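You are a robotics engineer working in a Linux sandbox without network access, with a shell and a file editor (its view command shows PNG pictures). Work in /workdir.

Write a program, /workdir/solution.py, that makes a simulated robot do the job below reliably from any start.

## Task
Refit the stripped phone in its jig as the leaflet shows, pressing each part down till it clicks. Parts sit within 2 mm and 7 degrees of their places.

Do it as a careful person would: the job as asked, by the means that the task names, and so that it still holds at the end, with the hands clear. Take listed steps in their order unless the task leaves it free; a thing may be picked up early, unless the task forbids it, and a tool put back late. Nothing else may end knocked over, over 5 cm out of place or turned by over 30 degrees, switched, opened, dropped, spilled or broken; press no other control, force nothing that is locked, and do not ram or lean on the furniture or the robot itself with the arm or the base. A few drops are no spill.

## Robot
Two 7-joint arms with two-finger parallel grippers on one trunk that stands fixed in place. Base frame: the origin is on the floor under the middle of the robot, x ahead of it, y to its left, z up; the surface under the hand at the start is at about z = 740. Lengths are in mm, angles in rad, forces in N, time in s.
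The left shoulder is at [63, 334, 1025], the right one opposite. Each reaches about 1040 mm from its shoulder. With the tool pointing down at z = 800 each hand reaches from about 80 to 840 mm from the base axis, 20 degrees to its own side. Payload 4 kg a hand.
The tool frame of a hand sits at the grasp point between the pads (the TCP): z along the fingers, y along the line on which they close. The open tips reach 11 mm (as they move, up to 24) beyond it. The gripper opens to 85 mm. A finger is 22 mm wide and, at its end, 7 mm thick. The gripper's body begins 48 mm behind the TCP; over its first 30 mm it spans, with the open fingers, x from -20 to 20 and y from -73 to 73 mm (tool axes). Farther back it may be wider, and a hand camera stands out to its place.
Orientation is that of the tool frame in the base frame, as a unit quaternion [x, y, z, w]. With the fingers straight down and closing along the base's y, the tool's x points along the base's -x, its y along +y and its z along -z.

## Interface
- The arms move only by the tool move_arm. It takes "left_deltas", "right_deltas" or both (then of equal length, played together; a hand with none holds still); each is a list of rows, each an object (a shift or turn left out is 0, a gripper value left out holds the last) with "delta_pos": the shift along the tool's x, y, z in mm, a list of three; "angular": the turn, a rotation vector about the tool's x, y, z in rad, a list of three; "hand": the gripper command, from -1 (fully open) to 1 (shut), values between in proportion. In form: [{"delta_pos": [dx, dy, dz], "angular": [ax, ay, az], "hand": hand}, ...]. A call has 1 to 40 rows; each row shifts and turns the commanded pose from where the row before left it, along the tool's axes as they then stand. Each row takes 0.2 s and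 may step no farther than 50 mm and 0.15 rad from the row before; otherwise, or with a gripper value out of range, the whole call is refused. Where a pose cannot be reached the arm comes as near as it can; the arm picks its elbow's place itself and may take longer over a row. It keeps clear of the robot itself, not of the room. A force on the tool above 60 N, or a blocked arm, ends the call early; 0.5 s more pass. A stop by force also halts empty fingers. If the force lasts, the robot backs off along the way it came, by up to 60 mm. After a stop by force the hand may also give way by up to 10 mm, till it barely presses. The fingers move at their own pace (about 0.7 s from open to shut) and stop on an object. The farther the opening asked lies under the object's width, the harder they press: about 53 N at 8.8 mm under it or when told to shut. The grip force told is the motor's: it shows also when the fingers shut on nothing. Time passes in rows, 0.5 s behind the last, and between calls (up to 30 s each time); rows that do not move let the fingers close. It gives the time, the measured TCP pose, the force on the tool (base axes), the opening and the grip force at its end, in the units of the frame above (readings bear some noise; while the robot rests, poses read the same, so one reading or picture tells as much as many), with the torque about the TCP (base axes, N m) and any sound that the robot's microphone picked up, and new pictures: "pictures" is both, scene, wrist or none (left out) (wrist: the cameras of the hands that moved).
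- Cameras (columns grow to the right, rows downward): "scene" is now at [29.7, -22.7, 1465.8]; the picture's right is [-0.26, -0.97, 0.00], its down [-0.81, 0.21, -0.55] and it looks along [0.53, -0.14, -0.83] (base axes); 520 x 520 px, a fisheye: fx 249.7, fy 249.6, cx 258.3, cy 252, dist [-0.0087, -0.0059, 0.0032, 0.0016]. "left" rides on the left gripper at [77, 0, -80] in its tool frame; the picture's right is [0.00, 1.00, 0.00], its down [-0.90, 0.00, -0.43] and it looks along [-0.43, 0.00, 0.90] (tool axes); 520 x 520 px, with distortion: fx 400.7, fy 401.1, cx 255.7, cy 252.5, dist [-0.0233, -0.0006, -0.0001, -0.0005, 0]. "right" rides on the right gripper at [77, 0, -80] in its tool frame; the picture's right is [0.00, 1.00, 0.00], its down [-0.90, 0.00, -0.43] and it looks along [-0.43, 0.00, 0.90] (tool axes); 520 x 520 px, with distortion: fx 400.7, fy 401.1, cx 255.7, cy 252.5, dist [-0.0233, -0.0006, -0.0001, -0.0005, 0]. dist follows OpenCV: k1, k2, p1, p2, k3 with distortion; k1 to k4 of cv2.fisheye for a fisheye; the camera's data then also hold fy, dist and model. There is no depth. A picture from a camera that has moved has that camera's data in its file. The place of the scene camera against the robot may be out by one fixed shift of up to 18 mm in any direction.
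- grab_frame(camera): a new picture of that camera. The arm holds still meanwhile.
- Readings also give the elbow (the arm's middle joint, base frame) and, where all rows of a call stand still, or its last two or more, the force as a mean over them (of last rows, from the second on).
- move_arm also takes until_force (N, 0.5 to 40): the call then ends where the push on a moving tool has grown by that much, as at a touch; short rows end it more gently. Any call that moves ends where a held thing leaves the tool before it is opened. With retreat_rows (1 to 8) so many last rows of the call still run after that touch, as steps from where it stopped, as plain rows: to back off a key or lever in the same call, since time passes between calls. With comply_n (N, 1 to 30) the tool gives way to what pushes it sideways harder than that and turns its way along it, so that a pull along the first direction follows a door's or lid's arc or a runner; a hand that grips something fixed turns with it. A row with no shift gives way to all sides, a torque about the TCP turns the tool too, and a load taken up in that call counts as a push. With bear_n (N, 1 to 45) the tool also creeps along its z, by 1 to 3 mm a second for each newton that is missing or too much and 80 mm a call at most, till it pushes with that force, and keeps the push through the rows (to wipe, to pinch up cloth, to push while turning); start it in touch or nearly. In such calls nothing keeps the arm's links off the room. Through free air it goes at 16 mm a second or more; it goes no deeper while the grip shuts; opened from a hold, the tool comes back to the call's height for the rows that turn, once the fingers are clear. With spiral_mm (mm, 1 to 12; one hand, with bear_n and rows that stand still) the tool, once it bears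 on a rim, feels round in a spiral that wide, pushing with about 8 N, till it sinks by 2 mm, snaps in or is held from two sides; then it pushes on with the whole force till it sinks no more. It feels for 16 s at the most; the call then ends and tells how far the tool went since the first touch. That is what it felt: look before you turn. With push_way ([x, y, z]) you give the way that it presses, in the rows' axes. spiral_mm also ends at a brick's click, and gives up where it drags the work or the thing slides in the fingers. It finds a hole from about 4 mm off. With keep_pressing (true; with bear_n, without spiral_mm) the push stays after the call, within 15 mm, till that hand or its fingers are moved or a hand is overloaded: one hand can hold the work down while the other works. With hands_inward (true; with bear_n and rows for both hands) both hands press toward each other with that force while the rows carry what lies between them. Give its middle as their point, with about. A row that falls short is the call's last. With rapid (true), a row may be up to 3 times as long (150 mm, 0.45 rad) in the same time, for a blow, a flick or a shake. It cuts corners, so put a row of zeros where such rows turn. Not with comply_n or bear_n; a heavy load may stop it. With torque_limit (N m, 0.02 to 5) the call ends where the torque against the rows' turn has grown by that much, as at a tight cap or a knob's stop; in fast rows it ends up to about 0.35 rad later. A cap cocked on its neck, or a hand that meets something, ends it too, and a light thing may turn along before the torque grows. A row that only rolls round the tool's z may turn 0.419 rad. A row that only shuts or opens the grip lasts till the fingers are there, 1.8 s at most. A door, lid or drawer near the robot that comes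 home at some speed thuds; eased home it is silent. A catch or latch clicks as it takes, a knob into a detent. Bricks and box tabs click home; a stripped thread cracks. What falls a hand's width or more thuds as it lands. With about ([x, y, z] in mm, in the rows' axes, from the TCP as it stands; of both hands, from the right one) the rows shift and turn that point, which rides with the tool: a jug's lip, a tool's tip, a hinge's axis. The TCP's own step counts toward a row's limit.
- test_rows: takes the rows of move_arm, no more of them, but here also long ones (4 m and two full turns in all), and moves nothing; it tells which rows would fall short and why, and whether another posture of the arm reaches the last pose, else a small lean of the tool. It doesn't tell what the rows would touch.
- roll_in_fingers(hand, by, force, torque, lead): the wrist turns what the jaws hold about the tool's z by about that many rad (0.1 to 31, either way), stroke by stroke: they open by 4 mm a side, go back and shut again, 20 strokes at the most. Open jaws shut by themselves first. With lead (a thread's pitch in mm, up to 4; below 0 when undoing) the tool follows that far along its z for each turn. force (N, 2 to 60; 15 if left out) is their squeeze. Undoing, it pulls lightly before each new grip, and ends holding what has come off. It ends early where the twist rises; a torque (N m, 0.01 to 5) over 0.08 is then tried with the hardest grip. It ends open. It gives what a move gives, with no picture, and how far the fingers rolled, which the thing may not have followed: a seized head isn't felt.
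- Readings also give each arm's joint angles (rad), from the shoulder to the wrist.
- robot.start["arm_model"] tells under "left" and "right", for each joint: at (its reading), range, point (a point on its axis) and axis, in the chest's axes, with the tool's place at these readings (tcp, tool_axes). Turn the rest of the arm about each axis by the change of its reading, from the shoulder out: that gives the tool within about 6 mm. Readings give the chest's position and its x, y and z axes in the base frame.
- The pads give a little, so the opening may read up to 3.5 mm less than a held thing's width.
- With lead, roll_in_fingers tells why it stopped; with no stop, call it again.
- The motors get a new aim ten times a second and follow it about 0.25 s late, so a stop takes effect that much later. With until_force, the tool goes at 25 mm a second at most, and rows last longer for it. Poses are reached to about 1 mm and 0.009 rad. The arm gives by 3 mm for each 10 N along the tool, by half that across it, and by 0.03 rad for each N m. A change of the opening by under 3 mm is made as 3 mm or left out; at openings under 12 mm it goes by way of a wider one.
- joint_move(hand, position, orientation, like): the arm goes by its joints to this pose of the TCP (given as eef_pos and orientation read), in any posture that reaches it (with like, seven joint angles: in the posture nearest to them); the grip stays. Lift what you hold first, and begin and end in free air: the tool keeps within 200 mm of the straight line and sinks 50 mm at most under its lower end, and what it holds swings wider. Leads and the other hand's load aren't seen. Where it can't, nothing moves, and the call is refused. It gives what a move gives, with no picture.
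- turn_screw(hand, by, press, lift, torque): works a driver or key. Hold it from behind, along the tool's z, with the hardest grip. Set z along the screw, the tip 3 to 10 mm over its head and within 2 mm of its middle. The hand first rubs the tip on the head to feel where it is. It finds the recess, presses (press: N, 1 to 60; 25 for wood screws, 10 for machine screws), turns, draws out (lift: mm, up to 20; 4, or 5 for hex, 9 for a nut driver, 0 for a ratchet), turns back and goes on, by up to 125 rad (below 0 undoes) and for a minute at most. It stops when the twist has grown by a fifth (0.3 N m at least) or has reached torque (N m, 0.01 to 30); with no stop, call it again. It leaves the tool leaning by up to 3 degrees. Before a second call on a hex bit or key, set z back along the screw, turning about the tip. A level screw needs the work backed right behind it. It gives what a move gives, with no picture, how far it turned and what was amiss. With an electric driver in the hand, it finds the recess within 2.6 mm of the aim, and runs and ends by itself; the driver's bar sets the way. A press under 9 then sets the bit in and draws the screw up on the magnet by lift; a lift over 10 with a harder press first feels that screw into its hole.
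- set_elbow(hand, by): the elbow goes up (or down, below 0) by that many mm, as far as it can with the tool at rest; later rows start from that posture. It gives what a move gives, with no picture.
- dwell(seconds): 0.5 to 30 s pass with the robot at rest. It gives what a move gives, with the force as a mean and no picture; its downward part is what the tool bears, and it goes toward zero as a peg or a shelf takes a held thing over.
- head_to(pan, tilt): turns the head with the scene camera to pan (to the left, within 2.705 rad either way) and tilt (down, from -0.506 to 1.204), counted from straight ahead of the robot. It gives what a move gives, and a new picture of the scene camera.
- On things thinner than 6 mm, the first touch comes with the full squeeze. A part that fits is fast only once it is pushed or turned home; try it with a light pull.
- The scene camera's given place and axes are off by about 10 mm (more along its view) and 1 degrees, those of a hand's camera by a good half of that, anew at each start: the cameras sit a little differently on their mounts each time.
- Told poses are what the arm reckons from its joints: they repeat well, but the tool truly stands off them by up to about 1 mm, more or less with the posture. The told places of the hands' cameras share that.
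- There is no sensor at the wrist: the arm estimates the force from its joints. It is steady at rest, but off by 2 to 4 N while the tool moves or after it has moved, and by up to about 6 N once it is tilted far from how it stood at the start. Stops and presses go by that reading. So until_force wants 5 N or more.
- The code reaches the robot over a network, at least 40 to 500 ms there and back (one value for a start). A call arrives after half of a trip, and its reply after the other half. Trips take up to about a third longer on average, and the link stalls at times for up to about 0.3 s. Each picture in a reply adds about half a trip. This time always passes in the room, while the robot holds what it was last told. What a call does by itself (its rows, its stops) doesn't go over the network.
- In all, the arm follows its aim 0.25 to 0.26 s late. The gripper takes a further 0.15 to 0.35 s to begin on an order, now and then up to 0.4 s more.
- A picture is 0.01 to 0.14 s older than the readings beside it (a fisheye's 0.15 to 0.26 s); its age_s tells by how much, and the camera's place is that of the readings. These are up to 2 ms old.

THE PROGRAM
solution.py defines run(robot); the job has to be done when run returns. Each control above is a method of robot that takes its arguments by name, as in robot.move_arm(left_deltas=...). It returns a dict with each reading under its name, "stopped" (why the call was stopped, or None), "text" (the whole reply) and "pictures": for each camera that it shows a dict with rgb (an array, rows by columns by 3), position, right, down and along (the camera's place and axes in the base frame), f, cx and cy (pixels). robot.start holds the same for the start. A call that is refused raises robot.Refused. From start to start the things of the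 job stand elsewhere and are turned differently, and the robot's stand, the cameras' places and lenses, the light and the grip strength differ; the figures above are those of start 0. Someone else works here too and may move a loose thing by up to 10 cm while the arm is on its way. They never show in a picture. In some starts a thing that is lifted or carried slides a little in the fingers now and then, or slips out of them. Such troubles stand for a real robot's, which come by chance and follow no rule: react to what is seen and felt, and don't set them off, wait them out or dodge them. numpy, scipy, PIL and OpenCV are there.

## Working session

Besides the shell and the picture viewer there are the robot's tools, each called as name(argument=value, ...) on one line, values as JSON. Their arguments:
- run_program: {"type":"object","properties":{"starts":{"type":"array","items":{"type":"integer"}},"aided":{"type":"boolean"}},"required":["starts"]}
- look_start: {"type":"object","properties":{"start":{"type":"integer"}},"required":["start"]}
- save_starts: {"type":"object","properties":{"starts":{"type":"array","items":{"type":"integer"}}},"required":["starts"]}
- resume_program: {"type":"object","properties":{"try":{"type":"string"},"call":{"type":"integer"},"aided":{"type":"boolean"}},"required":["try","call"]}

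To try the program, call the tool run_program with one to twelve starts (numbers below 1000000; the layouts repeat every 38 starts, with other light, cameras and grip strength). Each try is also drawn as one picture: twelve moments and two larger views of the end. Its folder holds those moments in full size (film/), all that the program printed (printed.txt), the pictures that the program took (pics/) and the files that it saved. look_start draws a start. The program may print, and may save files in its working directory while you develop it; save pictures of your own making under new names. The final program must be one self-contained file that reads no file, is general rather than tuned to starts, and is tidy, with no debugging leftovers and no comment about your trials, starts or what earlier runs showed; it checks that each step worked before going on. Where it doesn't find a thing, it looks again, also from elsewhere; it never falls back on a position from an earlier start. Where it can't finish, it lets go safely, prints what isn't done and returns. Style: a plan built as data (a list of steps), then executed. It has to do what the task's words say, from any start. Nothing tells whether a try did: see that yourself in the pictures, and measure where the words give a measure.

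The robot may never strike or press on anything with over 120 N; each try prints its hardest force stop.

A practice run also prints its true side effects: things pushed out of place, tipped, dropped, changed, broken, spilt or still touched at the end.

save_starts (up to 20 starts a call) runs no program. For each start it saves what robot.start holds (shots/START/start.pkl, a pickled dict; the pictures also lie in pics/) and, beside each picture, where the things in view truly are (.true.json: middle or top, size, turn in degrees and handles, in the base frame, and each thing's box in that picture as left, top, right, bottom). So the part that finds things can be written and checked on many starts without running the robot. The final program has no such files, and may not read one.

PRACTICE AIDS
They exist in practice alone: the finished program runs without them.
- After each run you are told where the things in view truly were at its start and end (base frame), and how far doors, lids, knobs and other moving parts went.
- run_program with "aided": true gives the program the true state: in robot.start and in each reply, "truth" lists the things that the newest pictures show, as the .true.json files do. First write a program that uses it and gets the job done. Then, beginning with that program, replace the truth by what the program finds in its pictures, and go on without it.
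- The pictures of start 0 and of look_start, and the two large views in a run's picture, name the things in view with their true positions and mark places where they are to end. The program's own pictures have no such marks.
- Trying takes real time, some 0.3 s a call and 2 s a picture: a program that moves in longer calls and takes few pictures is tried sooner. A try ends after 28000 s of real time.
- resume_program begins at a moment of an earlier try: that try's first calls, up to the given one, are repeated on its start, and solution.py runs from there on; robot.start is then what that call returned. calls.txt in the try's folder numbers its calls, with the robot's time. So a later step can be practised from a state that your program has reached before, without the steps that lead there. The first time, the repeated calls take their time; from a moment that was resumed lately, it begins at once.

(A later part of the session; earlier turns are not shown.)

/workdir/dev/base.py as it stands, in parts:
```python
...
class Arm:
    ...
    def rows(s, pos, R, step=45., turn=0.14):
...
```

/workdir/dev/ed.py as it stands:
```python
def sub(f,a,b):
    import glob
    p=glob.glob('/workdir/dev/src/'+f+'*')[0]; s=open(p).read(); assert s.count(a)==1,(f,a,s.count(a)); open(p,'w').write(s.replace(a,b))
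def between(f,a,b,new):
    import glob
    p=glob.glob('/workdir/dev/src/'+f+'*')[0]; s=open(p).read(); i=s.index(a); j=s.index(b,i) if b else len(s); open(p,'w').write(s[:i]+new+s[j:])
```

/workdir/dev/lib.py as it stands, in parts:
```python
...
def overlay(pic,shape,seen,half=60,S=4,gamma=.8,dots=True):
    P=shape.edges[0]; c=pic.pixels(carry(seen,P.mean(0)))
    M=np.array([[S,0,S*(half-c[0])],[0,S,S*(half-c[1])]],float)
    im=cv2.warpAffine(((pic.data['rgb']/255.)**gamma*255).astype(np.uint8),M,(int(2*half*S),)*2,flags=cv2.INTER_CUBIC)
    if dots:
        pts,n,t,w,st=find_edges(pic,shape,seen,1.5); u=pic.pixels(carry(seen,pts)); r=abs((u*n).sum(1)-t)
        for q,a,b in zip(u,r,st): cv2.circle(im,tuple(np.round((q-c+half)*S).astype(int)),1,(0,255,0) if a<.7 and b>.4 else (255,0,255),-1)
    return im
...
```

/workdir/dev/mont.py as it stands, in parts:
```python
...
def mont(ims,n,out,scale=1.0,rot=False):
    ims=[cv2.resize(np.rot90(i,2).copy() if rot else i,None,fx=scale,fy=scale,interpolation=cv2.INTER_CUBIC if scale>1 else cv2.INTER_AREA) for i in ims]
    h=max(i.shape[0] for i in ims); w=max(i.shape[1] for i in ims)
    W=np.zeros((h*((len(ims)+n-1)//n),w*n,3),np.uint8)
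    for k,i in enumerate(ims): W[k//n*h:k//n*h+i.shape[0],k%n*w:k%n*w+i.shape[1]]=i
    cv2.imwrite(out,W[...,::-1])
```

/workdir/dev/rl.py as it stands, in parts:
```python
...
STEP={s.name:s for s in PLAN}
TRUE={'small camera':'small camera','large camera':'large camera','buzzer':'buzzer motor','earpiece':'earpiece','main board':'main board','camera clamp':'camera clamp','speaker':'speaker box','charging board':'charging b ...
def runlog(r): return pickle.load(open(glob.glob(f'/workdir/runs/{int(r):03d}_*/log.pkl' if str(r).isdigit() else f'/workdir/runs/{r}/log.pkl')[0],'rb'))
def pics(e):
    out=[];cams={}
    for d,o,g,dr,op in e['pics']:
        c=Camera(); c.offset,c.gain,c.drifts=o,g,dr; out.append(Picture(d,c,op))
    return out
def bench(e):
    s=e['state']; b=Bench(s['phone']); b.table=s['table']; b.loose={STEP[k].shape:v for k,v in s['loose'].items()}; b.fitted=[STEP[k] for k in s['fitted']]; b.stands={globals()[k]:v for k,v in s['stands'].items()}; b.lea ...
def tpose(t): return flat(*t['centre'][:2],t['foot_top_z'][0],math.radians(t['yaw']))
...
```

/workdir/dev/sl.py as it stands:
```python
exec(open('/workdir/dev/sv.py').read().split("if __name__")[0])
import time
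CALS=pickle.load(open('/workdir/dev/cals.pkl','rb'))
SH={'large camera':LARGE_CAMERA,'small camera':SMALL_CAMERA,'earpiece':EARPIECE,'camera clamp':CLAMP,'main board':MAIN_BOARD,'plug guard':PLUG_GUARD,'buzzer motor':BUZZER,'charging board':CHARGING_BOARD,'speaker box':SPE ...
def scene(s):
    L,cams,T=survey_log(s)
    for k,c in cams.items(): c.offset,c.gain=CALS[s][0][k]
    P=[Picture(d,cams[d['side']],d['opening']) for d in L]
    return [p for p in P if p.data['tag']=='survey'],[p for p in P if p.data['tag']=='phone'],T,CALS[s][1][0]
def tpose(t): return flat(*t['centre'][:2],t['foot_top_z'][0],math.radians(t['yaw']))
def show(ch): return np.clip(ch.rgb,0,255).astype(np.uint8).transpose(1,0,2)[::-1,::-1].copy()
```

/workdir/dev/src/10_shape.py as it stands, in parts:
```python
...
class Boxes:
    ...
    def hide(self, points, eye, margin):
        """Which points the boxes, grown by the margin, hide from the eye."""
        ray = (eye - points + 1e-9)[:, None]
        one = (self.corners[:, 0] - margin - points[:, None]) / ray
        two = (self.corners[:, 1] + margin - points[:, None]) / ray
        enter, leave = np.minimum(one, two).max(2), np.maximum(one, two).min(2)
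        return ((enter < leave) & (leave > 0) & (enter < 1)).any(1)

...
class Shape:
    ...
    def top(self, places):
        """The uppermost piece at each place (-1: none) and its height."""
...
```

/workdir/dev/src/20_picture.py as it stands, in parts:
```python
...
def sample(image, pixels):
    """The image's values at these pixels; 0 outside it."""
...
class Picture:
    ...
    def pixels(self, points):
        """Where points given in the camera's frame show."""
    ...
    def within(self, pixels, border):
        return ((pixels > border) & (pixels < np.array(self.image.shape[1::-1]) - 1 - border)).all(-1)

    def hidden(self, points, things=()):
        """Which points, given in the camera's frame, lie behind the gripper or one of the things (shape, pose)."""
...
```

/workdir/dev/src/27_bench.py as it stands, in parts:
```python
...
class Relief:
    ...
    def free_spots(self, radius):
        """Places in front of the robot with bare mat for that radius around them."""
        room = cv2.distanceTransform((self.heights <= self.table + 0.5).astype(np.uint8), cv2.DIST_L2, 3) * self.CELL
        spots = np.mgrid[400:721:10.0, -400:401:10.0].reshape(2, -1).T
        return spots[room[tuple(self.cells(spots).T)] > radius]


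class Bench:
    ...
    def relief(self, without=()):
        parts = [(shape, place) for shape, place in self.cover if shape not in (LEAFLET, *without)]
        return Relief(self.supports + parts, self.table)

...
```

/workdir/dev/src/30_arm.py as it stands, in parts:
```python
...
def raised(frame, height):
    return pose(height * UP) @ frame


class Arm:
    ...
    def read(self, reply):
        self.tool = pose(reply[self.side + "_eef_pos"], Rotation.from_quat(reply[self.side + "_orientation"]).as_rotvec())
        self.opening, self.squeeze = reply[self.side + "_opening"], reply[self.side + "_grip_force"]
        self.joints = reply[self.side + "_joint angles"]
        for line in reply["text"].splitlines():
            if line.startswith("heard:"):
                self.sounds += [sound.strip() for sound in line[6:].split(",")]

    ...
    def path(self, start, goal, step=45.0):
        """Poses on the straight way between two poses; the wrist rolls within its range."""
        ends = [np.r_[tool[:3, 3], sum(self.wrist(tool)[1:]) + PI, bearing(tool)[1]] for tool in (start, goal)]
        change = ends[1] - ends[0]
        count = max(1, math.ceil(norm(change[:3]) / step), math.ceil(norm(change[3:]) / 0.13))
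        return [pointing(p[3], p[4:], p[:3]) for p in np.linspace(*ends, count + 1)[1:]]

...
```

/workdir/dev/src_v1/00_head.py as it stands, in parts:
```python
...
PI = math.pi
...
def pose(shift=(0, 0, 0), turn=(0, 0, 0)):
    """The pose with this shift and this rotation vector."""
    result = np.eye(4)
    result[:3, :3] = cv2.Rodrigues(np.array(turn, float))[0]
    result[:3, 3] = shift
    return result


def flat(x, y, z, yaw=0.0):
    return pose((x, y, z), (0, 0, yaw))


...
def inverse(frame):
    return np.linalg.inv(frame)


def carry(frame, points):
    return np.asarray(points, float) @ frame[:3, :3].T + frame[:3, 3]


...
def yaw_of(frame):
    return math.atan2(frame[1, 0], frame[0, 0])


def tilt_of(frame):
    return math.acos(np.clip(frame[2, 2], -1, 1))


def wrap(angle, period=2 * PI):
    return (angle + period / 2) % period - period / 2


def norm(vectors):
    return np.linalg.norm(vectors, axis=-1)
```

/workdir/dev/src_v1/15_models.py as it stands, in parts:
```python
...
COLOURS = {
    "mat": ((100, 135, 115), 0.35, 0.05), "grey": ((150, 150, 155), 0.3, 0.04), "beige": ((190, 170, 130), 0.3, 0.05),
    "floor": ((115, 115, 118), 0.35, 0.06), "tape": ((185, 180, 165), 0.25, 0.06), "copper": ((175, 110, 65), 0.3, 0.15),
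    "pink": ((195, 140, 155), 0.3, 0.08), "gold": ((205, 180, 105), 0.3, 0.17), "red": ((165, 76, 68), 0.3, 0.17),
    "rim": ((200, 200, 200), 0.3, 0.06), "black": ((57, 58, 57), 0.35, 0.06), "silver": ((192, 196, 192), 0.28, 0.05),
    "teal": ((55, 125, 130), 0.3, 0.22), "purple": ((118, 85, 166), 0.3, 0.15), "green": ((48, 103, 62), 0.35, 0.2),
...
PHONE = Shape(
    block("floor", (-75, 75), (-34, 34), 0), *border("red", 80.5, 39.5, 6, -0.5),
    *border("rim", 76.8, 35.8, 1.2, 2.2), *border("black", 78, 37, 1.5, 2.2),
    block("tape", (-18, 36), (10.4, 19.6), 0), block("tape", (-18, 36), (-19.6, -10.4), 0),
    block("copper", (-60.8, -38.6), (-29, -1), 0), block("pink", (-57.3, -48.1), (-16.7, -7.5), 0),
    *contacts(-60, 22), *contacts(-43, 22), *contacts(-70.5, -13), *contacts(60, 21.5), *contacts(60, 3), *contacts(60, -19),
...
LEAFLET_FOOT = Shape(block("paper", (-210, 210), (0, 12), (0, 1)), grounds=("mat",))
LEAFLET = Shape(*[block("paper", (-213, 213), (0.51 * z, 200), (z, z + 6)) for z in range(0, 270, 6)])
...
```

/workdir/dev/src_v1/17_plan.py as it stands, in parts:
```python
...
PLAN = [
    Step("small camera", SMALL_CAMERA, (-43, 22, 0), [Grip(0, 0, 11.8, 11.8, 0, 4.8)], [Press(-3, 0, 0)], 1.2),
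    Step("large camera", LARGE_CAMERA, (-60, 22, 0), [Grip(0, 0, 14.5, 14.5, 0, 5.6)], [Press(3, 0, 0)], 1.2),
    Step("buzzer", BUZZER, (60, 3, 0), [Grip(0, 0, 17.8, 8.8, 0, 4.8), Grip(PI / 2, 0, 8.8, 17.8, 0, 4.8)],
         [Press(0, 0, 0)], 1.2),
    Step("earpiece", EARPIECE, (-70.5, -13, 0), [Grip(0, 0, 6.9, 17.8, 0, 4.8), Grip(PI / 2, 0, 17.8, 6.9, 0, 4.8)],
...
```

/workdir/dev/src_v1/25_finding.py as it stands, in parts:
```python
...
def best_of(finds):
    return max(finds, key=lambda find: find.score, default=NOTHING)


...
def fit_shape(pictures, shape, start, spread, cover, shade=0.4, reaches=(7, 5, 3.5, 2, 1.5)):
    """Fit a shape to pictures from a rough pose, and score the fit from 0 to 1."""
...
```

```bash
cd /workdir; sort -k3 -n /tmp/mon.txt | awk '$1>"04:47"' | tail -1; for d in runs/028_*; do echo $(basename $d) $(grep -h "MISSED\|NOVIEW\|TROUBLE\|move_arm\|joint_move" $d/printed.txt | cut -c1-100); done; grep -h chart runs/028_*/printed.txt | grep -v "t0) true.* t0)" | cut -c6-120
```

```text
04:55:52 36 2230 1753 3.11
028_start110 [54] MISSED plug guard
028_start77
028_start78 [54] MISSED earpiece
028_start80
028_start81
028_start82
028_start90
028_start91 [54] MISSED charging board
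028_start92
028_start93 [54] MISSED buzzer
028_start95
028_start99
  chart plug guard (805.9,-86.5,740.4 y-1.0 t0) true(661,349,745 y-140 t43) 0.36 0.35 0.29
  chart charging board (444.8,-100.3,745.1 y94.7 t0) true(443,-101,740 y91 t12) 0.46 0.22 0.18
  chart earpiece (666.5,62.7,760.5 y-0.9 t0) true(670,287,745 y76 t47) 0.32 0.32 0.31
  chart charging board (599.0,-132.4,745.2 y126.5 t0) true(599,-131,740 y129 t18) 0.49 0.17 0.16
  chart charging board (465.9,-314.7,745.4 y-178.4 t0) true(464,-314,740 y175 t15) 0.49 0.18 0.18
  chart charging board (484.4,-150.5,746.2 y112.5 t0) true(484,-152,740 y113 t14) 0.60 0.23 0.20
  chart main board (730.7,253.9,745.2 y65.2 t0) true(732,254,740 y67 t10) 0.49 0.20 0.17
  chart small camera (644.8,60.1,745.5 y59.0 t0) true(643,60,740 y-119 t18) 0.48 0.45 0.29
  chart main board (528.8,292.6,745.3 y-0.7 t0) true(528,293,740 y3 t9) 0.47 0.19 0.18
  chart buzzer (690.6,-45.4,760.4 y90.4 t0) true(773,-326,740 y5 t29) 0.29 0.26 0.26
  chart main board (567.5,175.3,745.7 y159.5 t0) true(568,175,740 y158 t10) 0.47 0.21 0.16
  chart charging board (541.7,-146.3,752.7 y-118.9 t0) true(540,-145,745 y-118 t17) 0.46 0.20 0.17
  chart buzzer (737.4,-194.2,740.8 y68.7 t0) true(738,-195,740 y-113 t180) 0.32 0.26 0.24
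```

```bash
cd /workdir && cat > dev/truepose.py <<'E'
exec(open('/workdir/dev/rl.py').read())
from multiprocessing import Pool
def true_place(e,b,P_,name=None):
    name=name or e['name']; t=e['truth'][TRUE[name]]; sh=STEP[name].shape; tilt=math.radians(t['tilt'])
    if t['tilt']<3: return fit_shape(P_,sh,tpose(t),[1,1,.5,1e-3,1e-3,.03],b.cover,reaches=(4,3,2,1.5)).place
    best=[]
    for way in np.arange(24)*PI/12:
      for dy in (-.2,0,.2) if .4<tilt<3 else (0,):
        R=pose(turn=(tilt*math.cos(way),tilt*math.sin(way),0))@flat(0,0,0,math.radians(t['yaw'])+dy)
        if abs(wrap(yaw_of(R)-math.radians(t['yaw'])))>.2: continue
        p=pose(np.array(t['centre'])-carry(R,(0,0,sh.height/2)))@R
        best.append(fit_shape(P_,sh,p,[1,1,1,.05,.05,.05],b.cover,reaches=(5,3,2,1.5)))
    return best_of(best).place
def work(r):
    L=runlog(r); out=[]
    for i,e in enumerate(L):
        if e['kind']=='observe' and TRUE[e['name']] in e['truth']:
            b=bench(e); t=e['truth'][TRUE[e['name']]]
            if norm(b.loose[STEP[e['name']].shape][:2,3]-t['centre'][:2])<30: out.append((i,true_place(e,b,pics(e))))
    return r,dict(out)
if __name__=='__main__':
    cv2.setNumThreads(1); f='/workdir/dev/trues.pkl'; D=pickle.load(open(f,'rb')) if os.path.exists(f) else {}
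    D.update(Pool(2).map(work,[os.path.basename(d) for a in sys.argv[1:] for d in glob.glob(f'/workdir/runs/{a}*')])); pickle.dump(D,open(f,'wb'))
E
time python3 dev/truepose.py 028 022 023_start28
cat > /tmp/c1.py <<'E'
exec(open('/workdir/dev/rl.py').read())
D=pickle.load(open('/workdir/dev/trues.pkl','rb')); rows={s.name:[] for s in PLAN}
for r in sorted(D):
    if not r.startswith('028'): continue
    L=runlog(r)
    for i,p in D[r].items():
        e=L[i]; pic=pics(e)[1]; sh=STEP[e['name']].shape; seen=inverse(pic.frame)@p; half=sh.size.max()*0.62*400/seen[2,3]+6
        rows[e['name']].append(cv2.resize(overlay(pic,sh,seen,half=half,S=130/half/2,gamma=1,dots=False),(130,130)))
mont([im for k in rows for im in (rows[k]+[np.zeros((130,130,3),np.uint8)]*12)[:12]],12,'/tmp/a.png')
E
python3 /tmp/c1.py
```

```text
real	0m8.194s
user	0m14.656s
sys	0m0.368s
Traceback (most recent call last):
  File "/tmp/c1.py", line 7, in <module>
    e=L[i]; pic=pics(e)[1]; sh=STEP[e['name']].shape; seen=inverse(pic.frame)@p; half=sh.size.max()*0.62*400/seen[2,3]+6
                                                           ~~~~~~~~~~~~~~~~~~^~
ValueError: matmul: Input operand 1 does not have enough dimensions (has 0, gufunc core with signature (n?,k),(k,m?)->(n?,m?) requires 1)
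```

View /tmp/a.png

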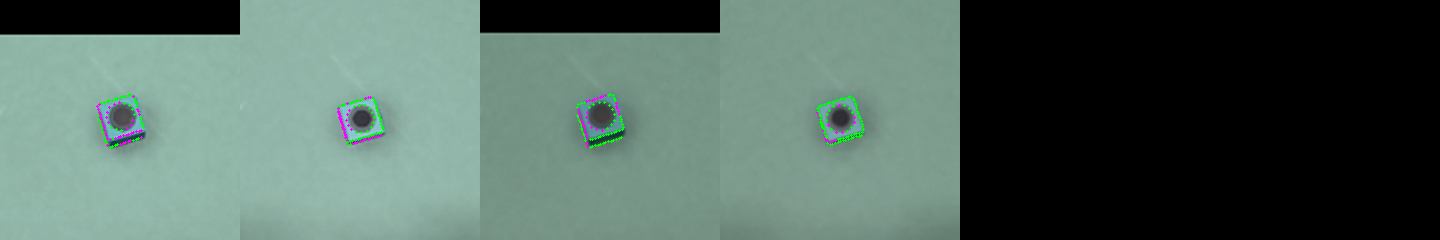

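```bash
cd /workdir && python3 - <<'E'
p='/workdir/dev/truepose.py'; s=open(p).read()
s=s.replace("    best=[]\n","    if t['tilt']>170: return raised(tpose(t),sh.height)@pose(turn=(PI,0,0))\n    best=[]\n"); open(p,'w').write(s)
E
python3 dev/truepose.py 028 022 023_start28; python3 /tmp/c1.py
```

```text
(no output)
```

View /tmp/a.png

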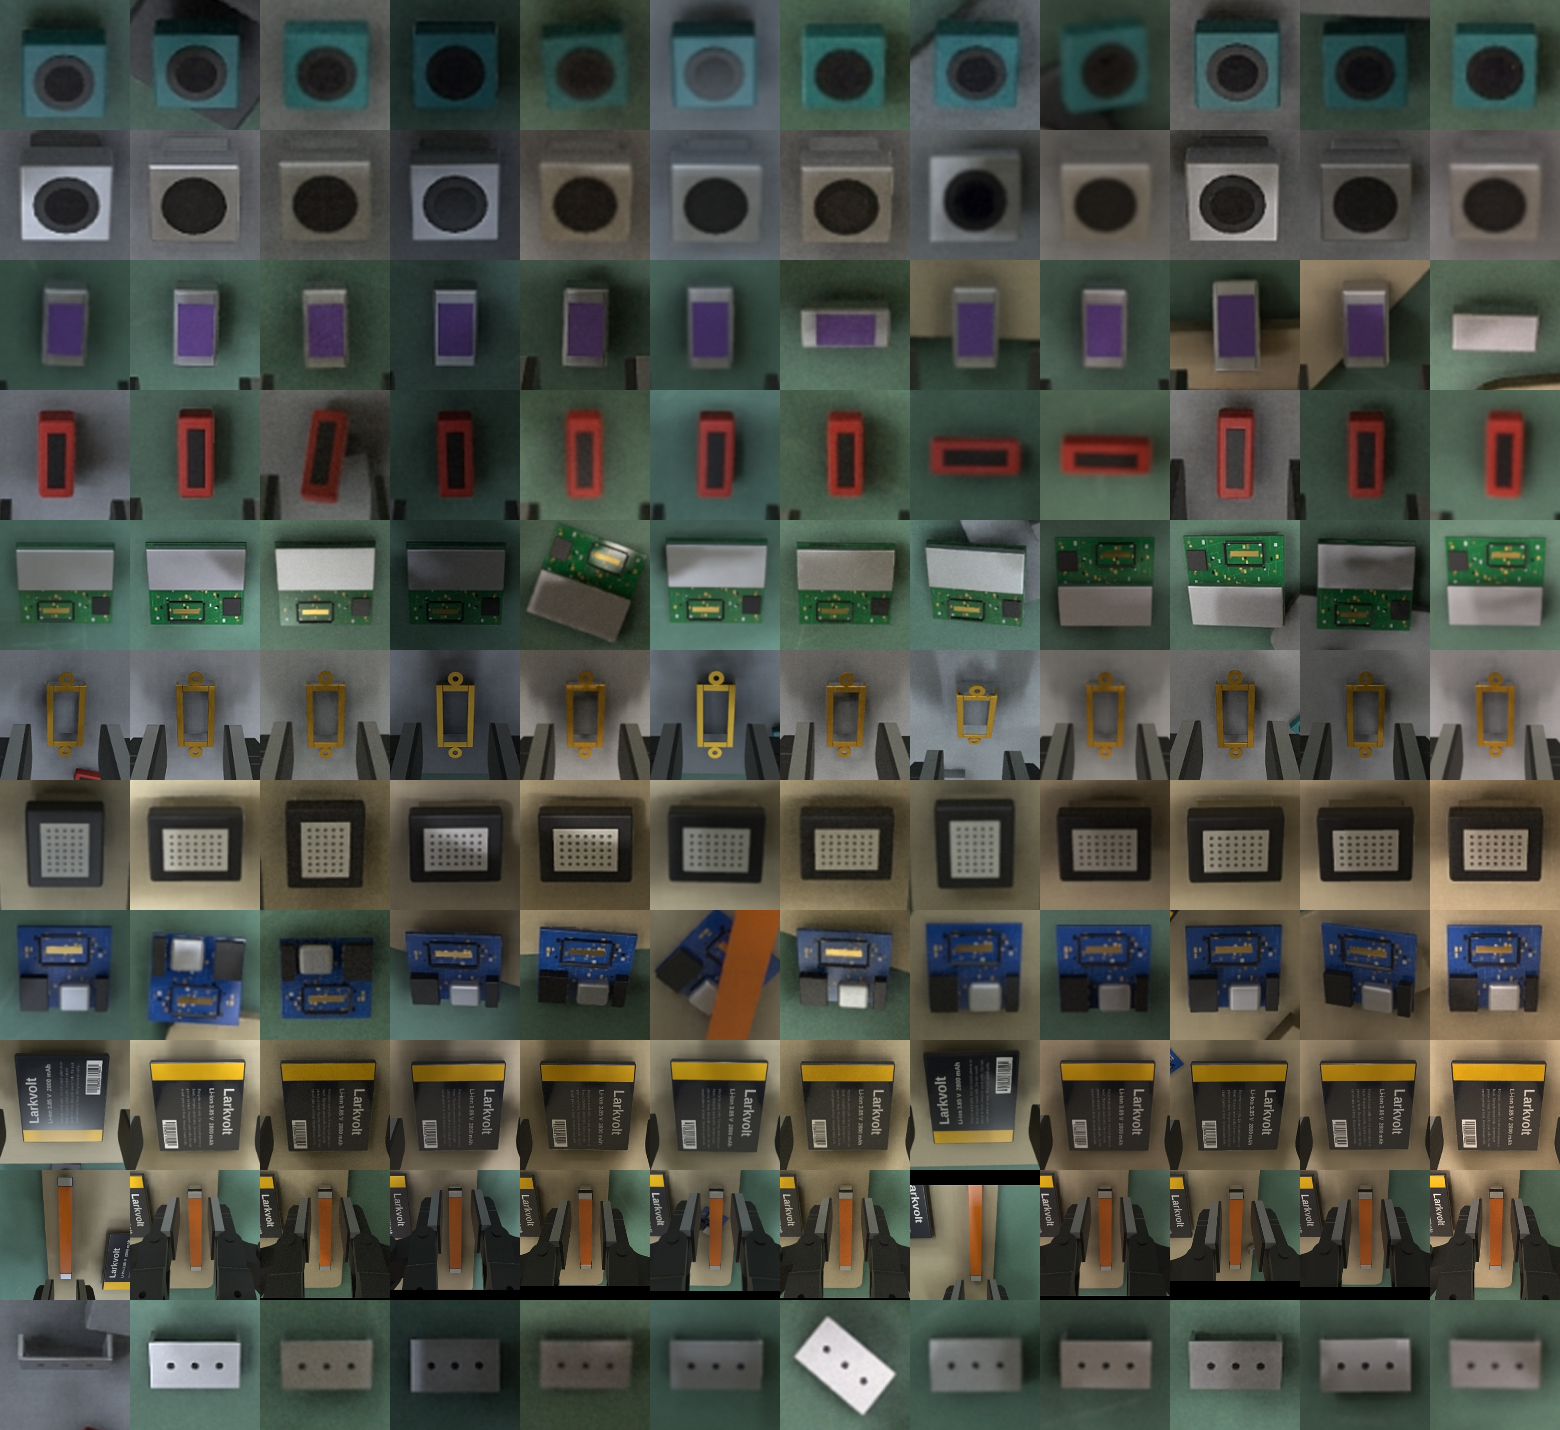

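```bash
cd /workdir && cat > /tmp/c2.py <<'E'
exec(open('/workdir/dev/rl.py').read())
from collections import defaultdict
D=pickle.load(open('/workdir/dev/trues.pkl','rb')); C=defaultdict(list)
def med(picture,shape,place,cover):
    points, colours = shape.paint; seen = inverse(picture.frame) @ place; pixels = picture.pixels(carry(seen, points))
    shown = picture.within(pixels, 2) & ~shape.solids.hide(points, inverse(seen)[:3, 3], -0.1) & ~picture.hidden(carry(seen, points), [t for t in cover if t[0] is not shape])
    if shown.mean()<.5: return {}
    v = sample(picture.image, pixels); return {c:np.median(v[shown&(colours==c)],0) for c in shape.colours if (shown&(colours==c)).sum()>2}
for r in sorted(D):
    L=runlog(r); S=pics(L[0])
    for i,p in D[r].items():
        e=L[i]; sh=STEP[e['name']].shape; b=bench(e)
        if tilt_of(p)>2: continue
        for kind,PP in (('close',pics(e)),('surv',S if r.startswith('028') and norm(np.subtract(L[0]['truth'].get(TRUE[e['name']],{'centre':[0,0,0]})['centre'],p[:3,3]))<9 else [])):
            for pic in PP:
                for c,v in med(pic,sh,p,b.cover).items(): C[(c,e['name'],kind)].append(v)
pickle.dump(dict(C),open('/tmp/cols.pkl','wb'))
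def hs(v):
    v=np.array(v); m=v.mean(-1); a=(v[...,0]-v[...,1])/2**.5; b=(v[...,0]+v[...,1]-2*v[...,2])/6**.5; return m,np.degrees(np.arctan2(b,a)),np.hypot(a,b)/(m+10)
for k in sorted(C):
    m,h,s=hs(C[k]); h0=np.degrees(np.angle(np.exp(1j*np.radians(h)).mean())); h=wrap(h-h0,360)+h0
    f=lambda x,d=0:'/'.join(f'{v:.{d}f}' for v in np.percentile(x,[3,50,97]))
    print(k[0],k[1][:7],k[2][0],len(m),'L',f(m),'S',f(s,2),'H '+f(h) if k[0] not in('black','silver') else '')
for c in ('mat','grey','beige','floor','tape','copper','pink','paper'): print(c,np.round(hs(COLOURS[c][0]),2),end='; ')
E
python3 /tmp/c2.py
```

```text
black battery c 28 L 30/42/59 S 0.02/0.05/0.12 
black battery s 24 L 34/72/174 S 0.01/0.02/0.04 
black chargin c 28 L 25/42/74 S 0.01/0.03/0.09 
black chargin s 32 L 38/65/93 S 0.01/0.02/0.06 
black earpiec c 28 L 19/44/76 S 0.02/0.08/0.72 
black earpiec s 35 L 47/78/106 S 0.07/0.26/0.59 
black large c c 33 L 15/27/84 S 0.01/0.05/0.13 
black large c s 31 L 40/52/147 S 0.01/0.02/0.04 
black main bo c 28 L 24/53/66 S 0.01/0.02/0.06 
black main bo s 37 L 27/61/95 S 0.01/0.05/0.10 
black plug gu c 28 L 26/52/118 S 0.01/0.05/0.14 
black plug gu s 32 L 76/152/241 S 0.01/0.02/0.05 
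black small c c 34 L 16/32/72 S 0.00/0.04/0.10 
black small c s 37 L 24/53/105 S 0.03/0.07/0.13 
black speaker c 28 L 21/42/68 S 0.01/0.03/0.11 
black speaker s 31 L 34/63/95 S 0.01/0.02/0.07 
blue chargin c 28 L 48/67/112 S 0.25/0.56/0.75 H -115/-112/-106
blue chargin s 32 L 78/96/231 S 0.04/0.47/0.67 H -116/-111/-105
gold main bo c 28 L 43/107/199 S 0.31/0.49/0.57 H 73/76/109
gold main bo s 40 L 49/144/239 S 0.16/0.40/0.45 H 78/88/112
green main bo c 28 L 36/62/89 S 0.20/0.53/0.67 H 150/163/169
green main bo s 40 L 37/83/192 S 0.10/0.44/0.56 H 139/162/167
orange ribbon c 27 L 69/83/100 S 0.82/0.89/1.03 H 54/55/56
orange ribbon s 26 L 85/138/183 S 0.40/0.80/0.97 H 51/55/61
purple buzzer c 26 L 62/85/110 S 0.33/0.37/0.40 H -68/-65/-62
purple buzzer s 36 L 99/123/143 S 0.35/0.37/0.41 H -69/-67/-64
red earpiec c 28 L 49/77/108 S 0.28/0.77/0.97 H 33/34/42
red earpiec s 35 L 74/101/122 S 0.24/0.57/0.64 H 33/35/43
silver battery c 28 L 83/122/149 S 0.03/0.07/0.10 
silver battery s 19 L 125/178/275 S 0.02/0.03/0.07 
silver buzzer c 26 L 79/121/209 S 0.01/0.02/0.08 
silver buzzer s 36 L 98/183/256 S 0.00/0.04/0.10 
silver chargin c 28 L 78/119/202 S 0.01/0.04/0.17 
silver chargin s 31 L 100/193/265 S 0.01/0.03/0.12 
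silver large c c 33 L 78/103/226 S 0.01/0.04/0.10 
silver large c s 31 L 166/195/241 S 0.01/0.02/0.04 
silver main bo c 28 L 62/149/220 S 0.01/0.02/0.09 
silver main bo s 40 L 125/203/251 S 0.01/0.02/0.07 
silver plug gu c 28 L 72/115/234 S 0.01/0.03/0.09 
silver plug gu s 36 L 102/192/267 S 0.01/0.02/0.06 
silver ribbon c 27 L 103/118/169 S 0.03/0.10/0.12 
silver ribbon s 26 L 150/205/255 S 0.02/0.04/0.06 
silver speaker c 28 L 94/147/203 S 0.06/0.08/0.12 
silver speaker s 31 L 146/202/227 S 0.04/0.05/0.08 
teal small c c 34 L 55/79/103 S 0.17/0.39/0.50 H -155/-151/-149
teal small c s 37 L 57/112/164 S 0.25/0.36/0.44 H -157/-150/-148
yellow battery c 28 L 91/136/189 S 0.46/0.71/1.03 H 72/76/82
yellow battery s 24 L 110/168/232 S 0.28/0.65/0.90 H 73/76/93
yellow camera  c 30 L 56/76/148 S 0.70/0.74/0.78 H 71/73/75
yellow camera  s 24 L 93/150/188 S 0.55/0.61/0.69 H 72/75/79
mat [116.67 175.28   0.2 ]; grey [151.67 -90.     0.03]; beige [163.33  70.89   0.25]; floor [116.   -90.     0.02]; tape [176.67  76.1    0.08]; copper [116.67  54.01   0.62]; pink [163.33  14.7    0.23]; paper [190.33  97.99   0.08]; 
```

```bash
cd /workdir && cat > /tmp/c3.py <<'E'
exec(open('/workdir/dev/rl.py').read())
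from collections import defaultdict
C=defaultdict(list); rng=np.random.default_rng(0)
for r in sorted(glob.glob('/workdir/runs/028*')):
    L=runlog(os.path.basename(r)); b=bench(L[1]); rel=b.relief()
    pp=[]
    for sh,pl in [(PHONE,b.phone)]+[(k,v) for k,v in b.stands.items() if k is not LEAFLET]+[(LEAFLET_FOOT,b.stands[LEAFLET])]:
        places=sh.low+sh.size*rng.random((6000 if sh is PHONE else 300,2)); idx,h=sh.top(places); ok=(idx>=0)&np.all([sh.top(places+w)[0]==idx for w in .5*np.r_[np.eye(2),-np.eye(2)]],0)
        pp.append((carry(pl,np.c_[places,h][ok]),np.array([sh.pieces[i].colour+('P' if sh is PHONE else '') for i in idx[ok]]),sh))
    sp=rel.free_spots(6); pp.append((np.c_[sp,np.full(len(sp),740)],np.array(['mat']*len(sp)),None))
    for kind,PP in (('s',pics(L[0])),('c',[pics(e)[1] for e in L[1:]])):
        for p in PP:
            for X,c,sh in pp:
                Y=carry(inverse(p.frame),X); u=p.pixels(Y); ok=p.within(u,3)&(Y[:,2]>0); 
                if kind=='c': ok&=norm(u-(260,230))<150
                if ok.sum()==0: continue
                ok[ok]=~p.hidden(Y[ok],[t for t in b.cover if not(sh is LEAFLET_FOOT and t[0] is LEAFLET)])
                if ok.sum()==0: continue
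                v=sample(p.image,u[ok])
                for k in set(c[ok]): C[k,kind].append(v[c[ok]==k])
def hs(v):
    v=np.array(v); m=v.mean(-1); a=(v[...,0]-v[...,1])/2**.5; b=(v[...,0]+v[...,1]-2*v[...,2])/6**.5; return m,np.degrees(np.arctan2(b,a)),np.hypot(a,b)/(m+10)
for k in sorted(C):
    m,h,s=hs(np.concatenate(C[k])); h0=np.degrees(np.angle(np.exp(1j*np.radians(h)).mean())); h=wrap(h-h0,360)+h0
    f=lambda x,d=0:'/'.join(f'{v:.{d}f}' for v in np.percentile(x,[7,50,93]))
    print(k[0],k[1],'L',f(m),'S',f(s,2),'H '+f(h) if np.median(s)>.07 else '')
E
python3 /tmp/c3.py; cat dev/t_find.py
```

```text
beige c L 74/124/166 S 0.18/0.21/0.26 H 74/78/81
beige s L 109/160/181 S 0.18/0.19/0.23 H 74/78/82
blackP c L 22/30/43 S 0.42/0.77/0.87 H 30/34/36
blackP s L 31/77/155 S 0.06/0.38/0.79 H 30/34/47
copperP c L 76/87/118 S 0.47/0.51/0.56 H 53/54/55
copperP s L 94/147/162 S 0.34/0.44/0.51 H 53/55/57
floorP c L 76/106/154 S 0.02/0.04/0.06 
floorP s L 83/138/191 S 0.02/0.05/0.07 
goldP c L 112/116/145 S 0.35/0.37/0.45 H 73/75/76
goldP s L 115/171/191 S 0.15/0.25/0.34 H 73/77/86
grey c L 78/113/144 S 0.02/0.03/0.04 
grey s L 110/150/167 S 0.02/0.03/0.04 
mat c L 65/93/122 S 0.18/0.20/0.21 H 161/172/177
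mat s L 90/119/137 S 0.18/0.19/0.21 H 169/175/178
paper c L 61/137/182 S 0.06/0.08/0.45 H 60/90/103
paper s L 136/186/211 S 0.06/0.07/0.08 
pinkP c L 127/144/152 S 0.21/0.22/0.26 H 21/22/32
pinkP s L 151/196/213 S 0.12/0.21/0.25 H 16/21/37
redP c L 50/85/104 S 0.43/0.63/0.93 H 33/34/36
redP s L 80/115/141 S 0.41/0.58/0.77 H 32/34/35
rimP c L 25/181/208 S 0.02/0.03/0.60 
rimP s L 110/201/246 S 0.01/0.03/0.14 
tapeP c L 187/191/195 S 0.07/0.08/0.08 H 88/90/93
tapeP s L 143/219/243 S 0.04/0.06/0.08 
exec(open('/workdir/dev/sl.py').read())
NAME={v:k for k,v in SH.items()}
def work(s):
    W,C,T,ph=scene(s); t=time.time(); b=Bench(ph); b.chart_stands(W); rec={}
    orig=b.next_lead
    def nl(sh): rec[NAME[sh]]=list(b.leads[sh]); orig(sh)
    b.next_lead=nl; b.chart_parts(W)
    st={NAME.get(k,'refit leaflet'):v for k,v in b.stands.items()}
    return rec,st,T,ph,time.time()-t
if __name__=='__main__':
    from multiprocessing import Pool
    cv2.setNumThreads(1); ss=[int(a) for a in sys.argv[1:]] or range(38)
    R=dict(zip(ss,Pool(2).map(work,ss))); pickle.dump(R,open('dev/found.pkl','wb'))
    E=[];B=[]
    for s,(rec,st,T,ph,t) in R.items():
        o=[]
        for n,l in rec.items():
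            d=[norm(f.place[:2,3]-T[n]['centre'][:2]) for f in l]
            if not d or d[0]>6: o.append(f"{n[:7]}:"+','.join(f'{f.score:.2f}@{x:.0f}' for f,x in zip(l,d)))
            elif T[n]['tilt']<3: E.append(np.r_[l[0].place[:3,3]-tpose(T[n])[:3,3],l[0].score])
        for n in ('grey module board','beige module board'): B.append(np.r_[st[n][:2,3]-T[n]['centre'][:2],math.degrees(wrap(yaw_of(st[n])-math.radians(T[n]['yaw'])))])
        lf=tpose(T['refit leaflet'])@pose((0,-96.5,0)); e=inverse(lf)@st['refit leaflet']
        if o or norm(e[:2,3])>8: print(s,f'{t:.0f}s',*o,'leaf',e[:2,3].round())
    E=np.array(E);B=np.array(B); print(E.mean(0),E.std(0),abs(E).max(0),B.std(0),abs(B).max(0))
```

```bash
cd /workdir; ls dev dev/src; wc -l dev/src/*
```

```text
 12 parallel starts need <=250MB RSS each (machine 4GB; run 027 OOM). /tmp/mon.txt = background memory monitor
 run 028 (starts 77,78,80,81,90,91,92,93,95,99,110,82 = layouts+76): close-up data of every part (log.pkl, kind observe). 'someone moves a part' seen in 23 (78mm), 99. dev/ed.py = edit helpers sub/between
dev:
base.py
build.sh
c1.py
c2.py
c3.py
c4.py
c8.npy
cal.py
cals.pkl
cams.pkl
cands.pkl
dbg.py
e1.py
e2.py
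e3.py
e4.py
e5.py
e6.py
e7.py
e7a.py
e8.py
ed.py
found.pkl
g1.py
g2.py
g3.py
kin.py
lay.py
lib.py
mont.py
parts.py
ph8.pkl
ph8pose.npy
pl.sh
refine.py
refine2.py
rl.py
s1.py
sec.py
sl.py
src
src_old
src_v1
sv.py
t_cal.py
t_find.py
t_parts.py
t_plan.py
t_ver.py
tmp.py
truepose.py
trues.pkl
v1.py
v2.py
v3.py
ver.pkl
x_data.py
x_kin.py
x_slide.py

dev/src:
00_head.py
10_shape.py
15_models.py
17_plan.py
20_picture.py
25_finding.py
27_bench.py
30_arm.py
40_moves.py
50_work.py
   69 dev/src/00_head.py
  156 dev/src/10_shape.py
  136 dev/src/15_models.py
   35 dev/src/17_plan.py
  195 dev/src/20_picture.py
  114 dev/src/25_finding.py
  166 dev/src/27_bench.py
  131 dev/src/30_arm.py
   96 dev/src/40_moves.py
  310 dev/src/50_work.py
 1408 total
```

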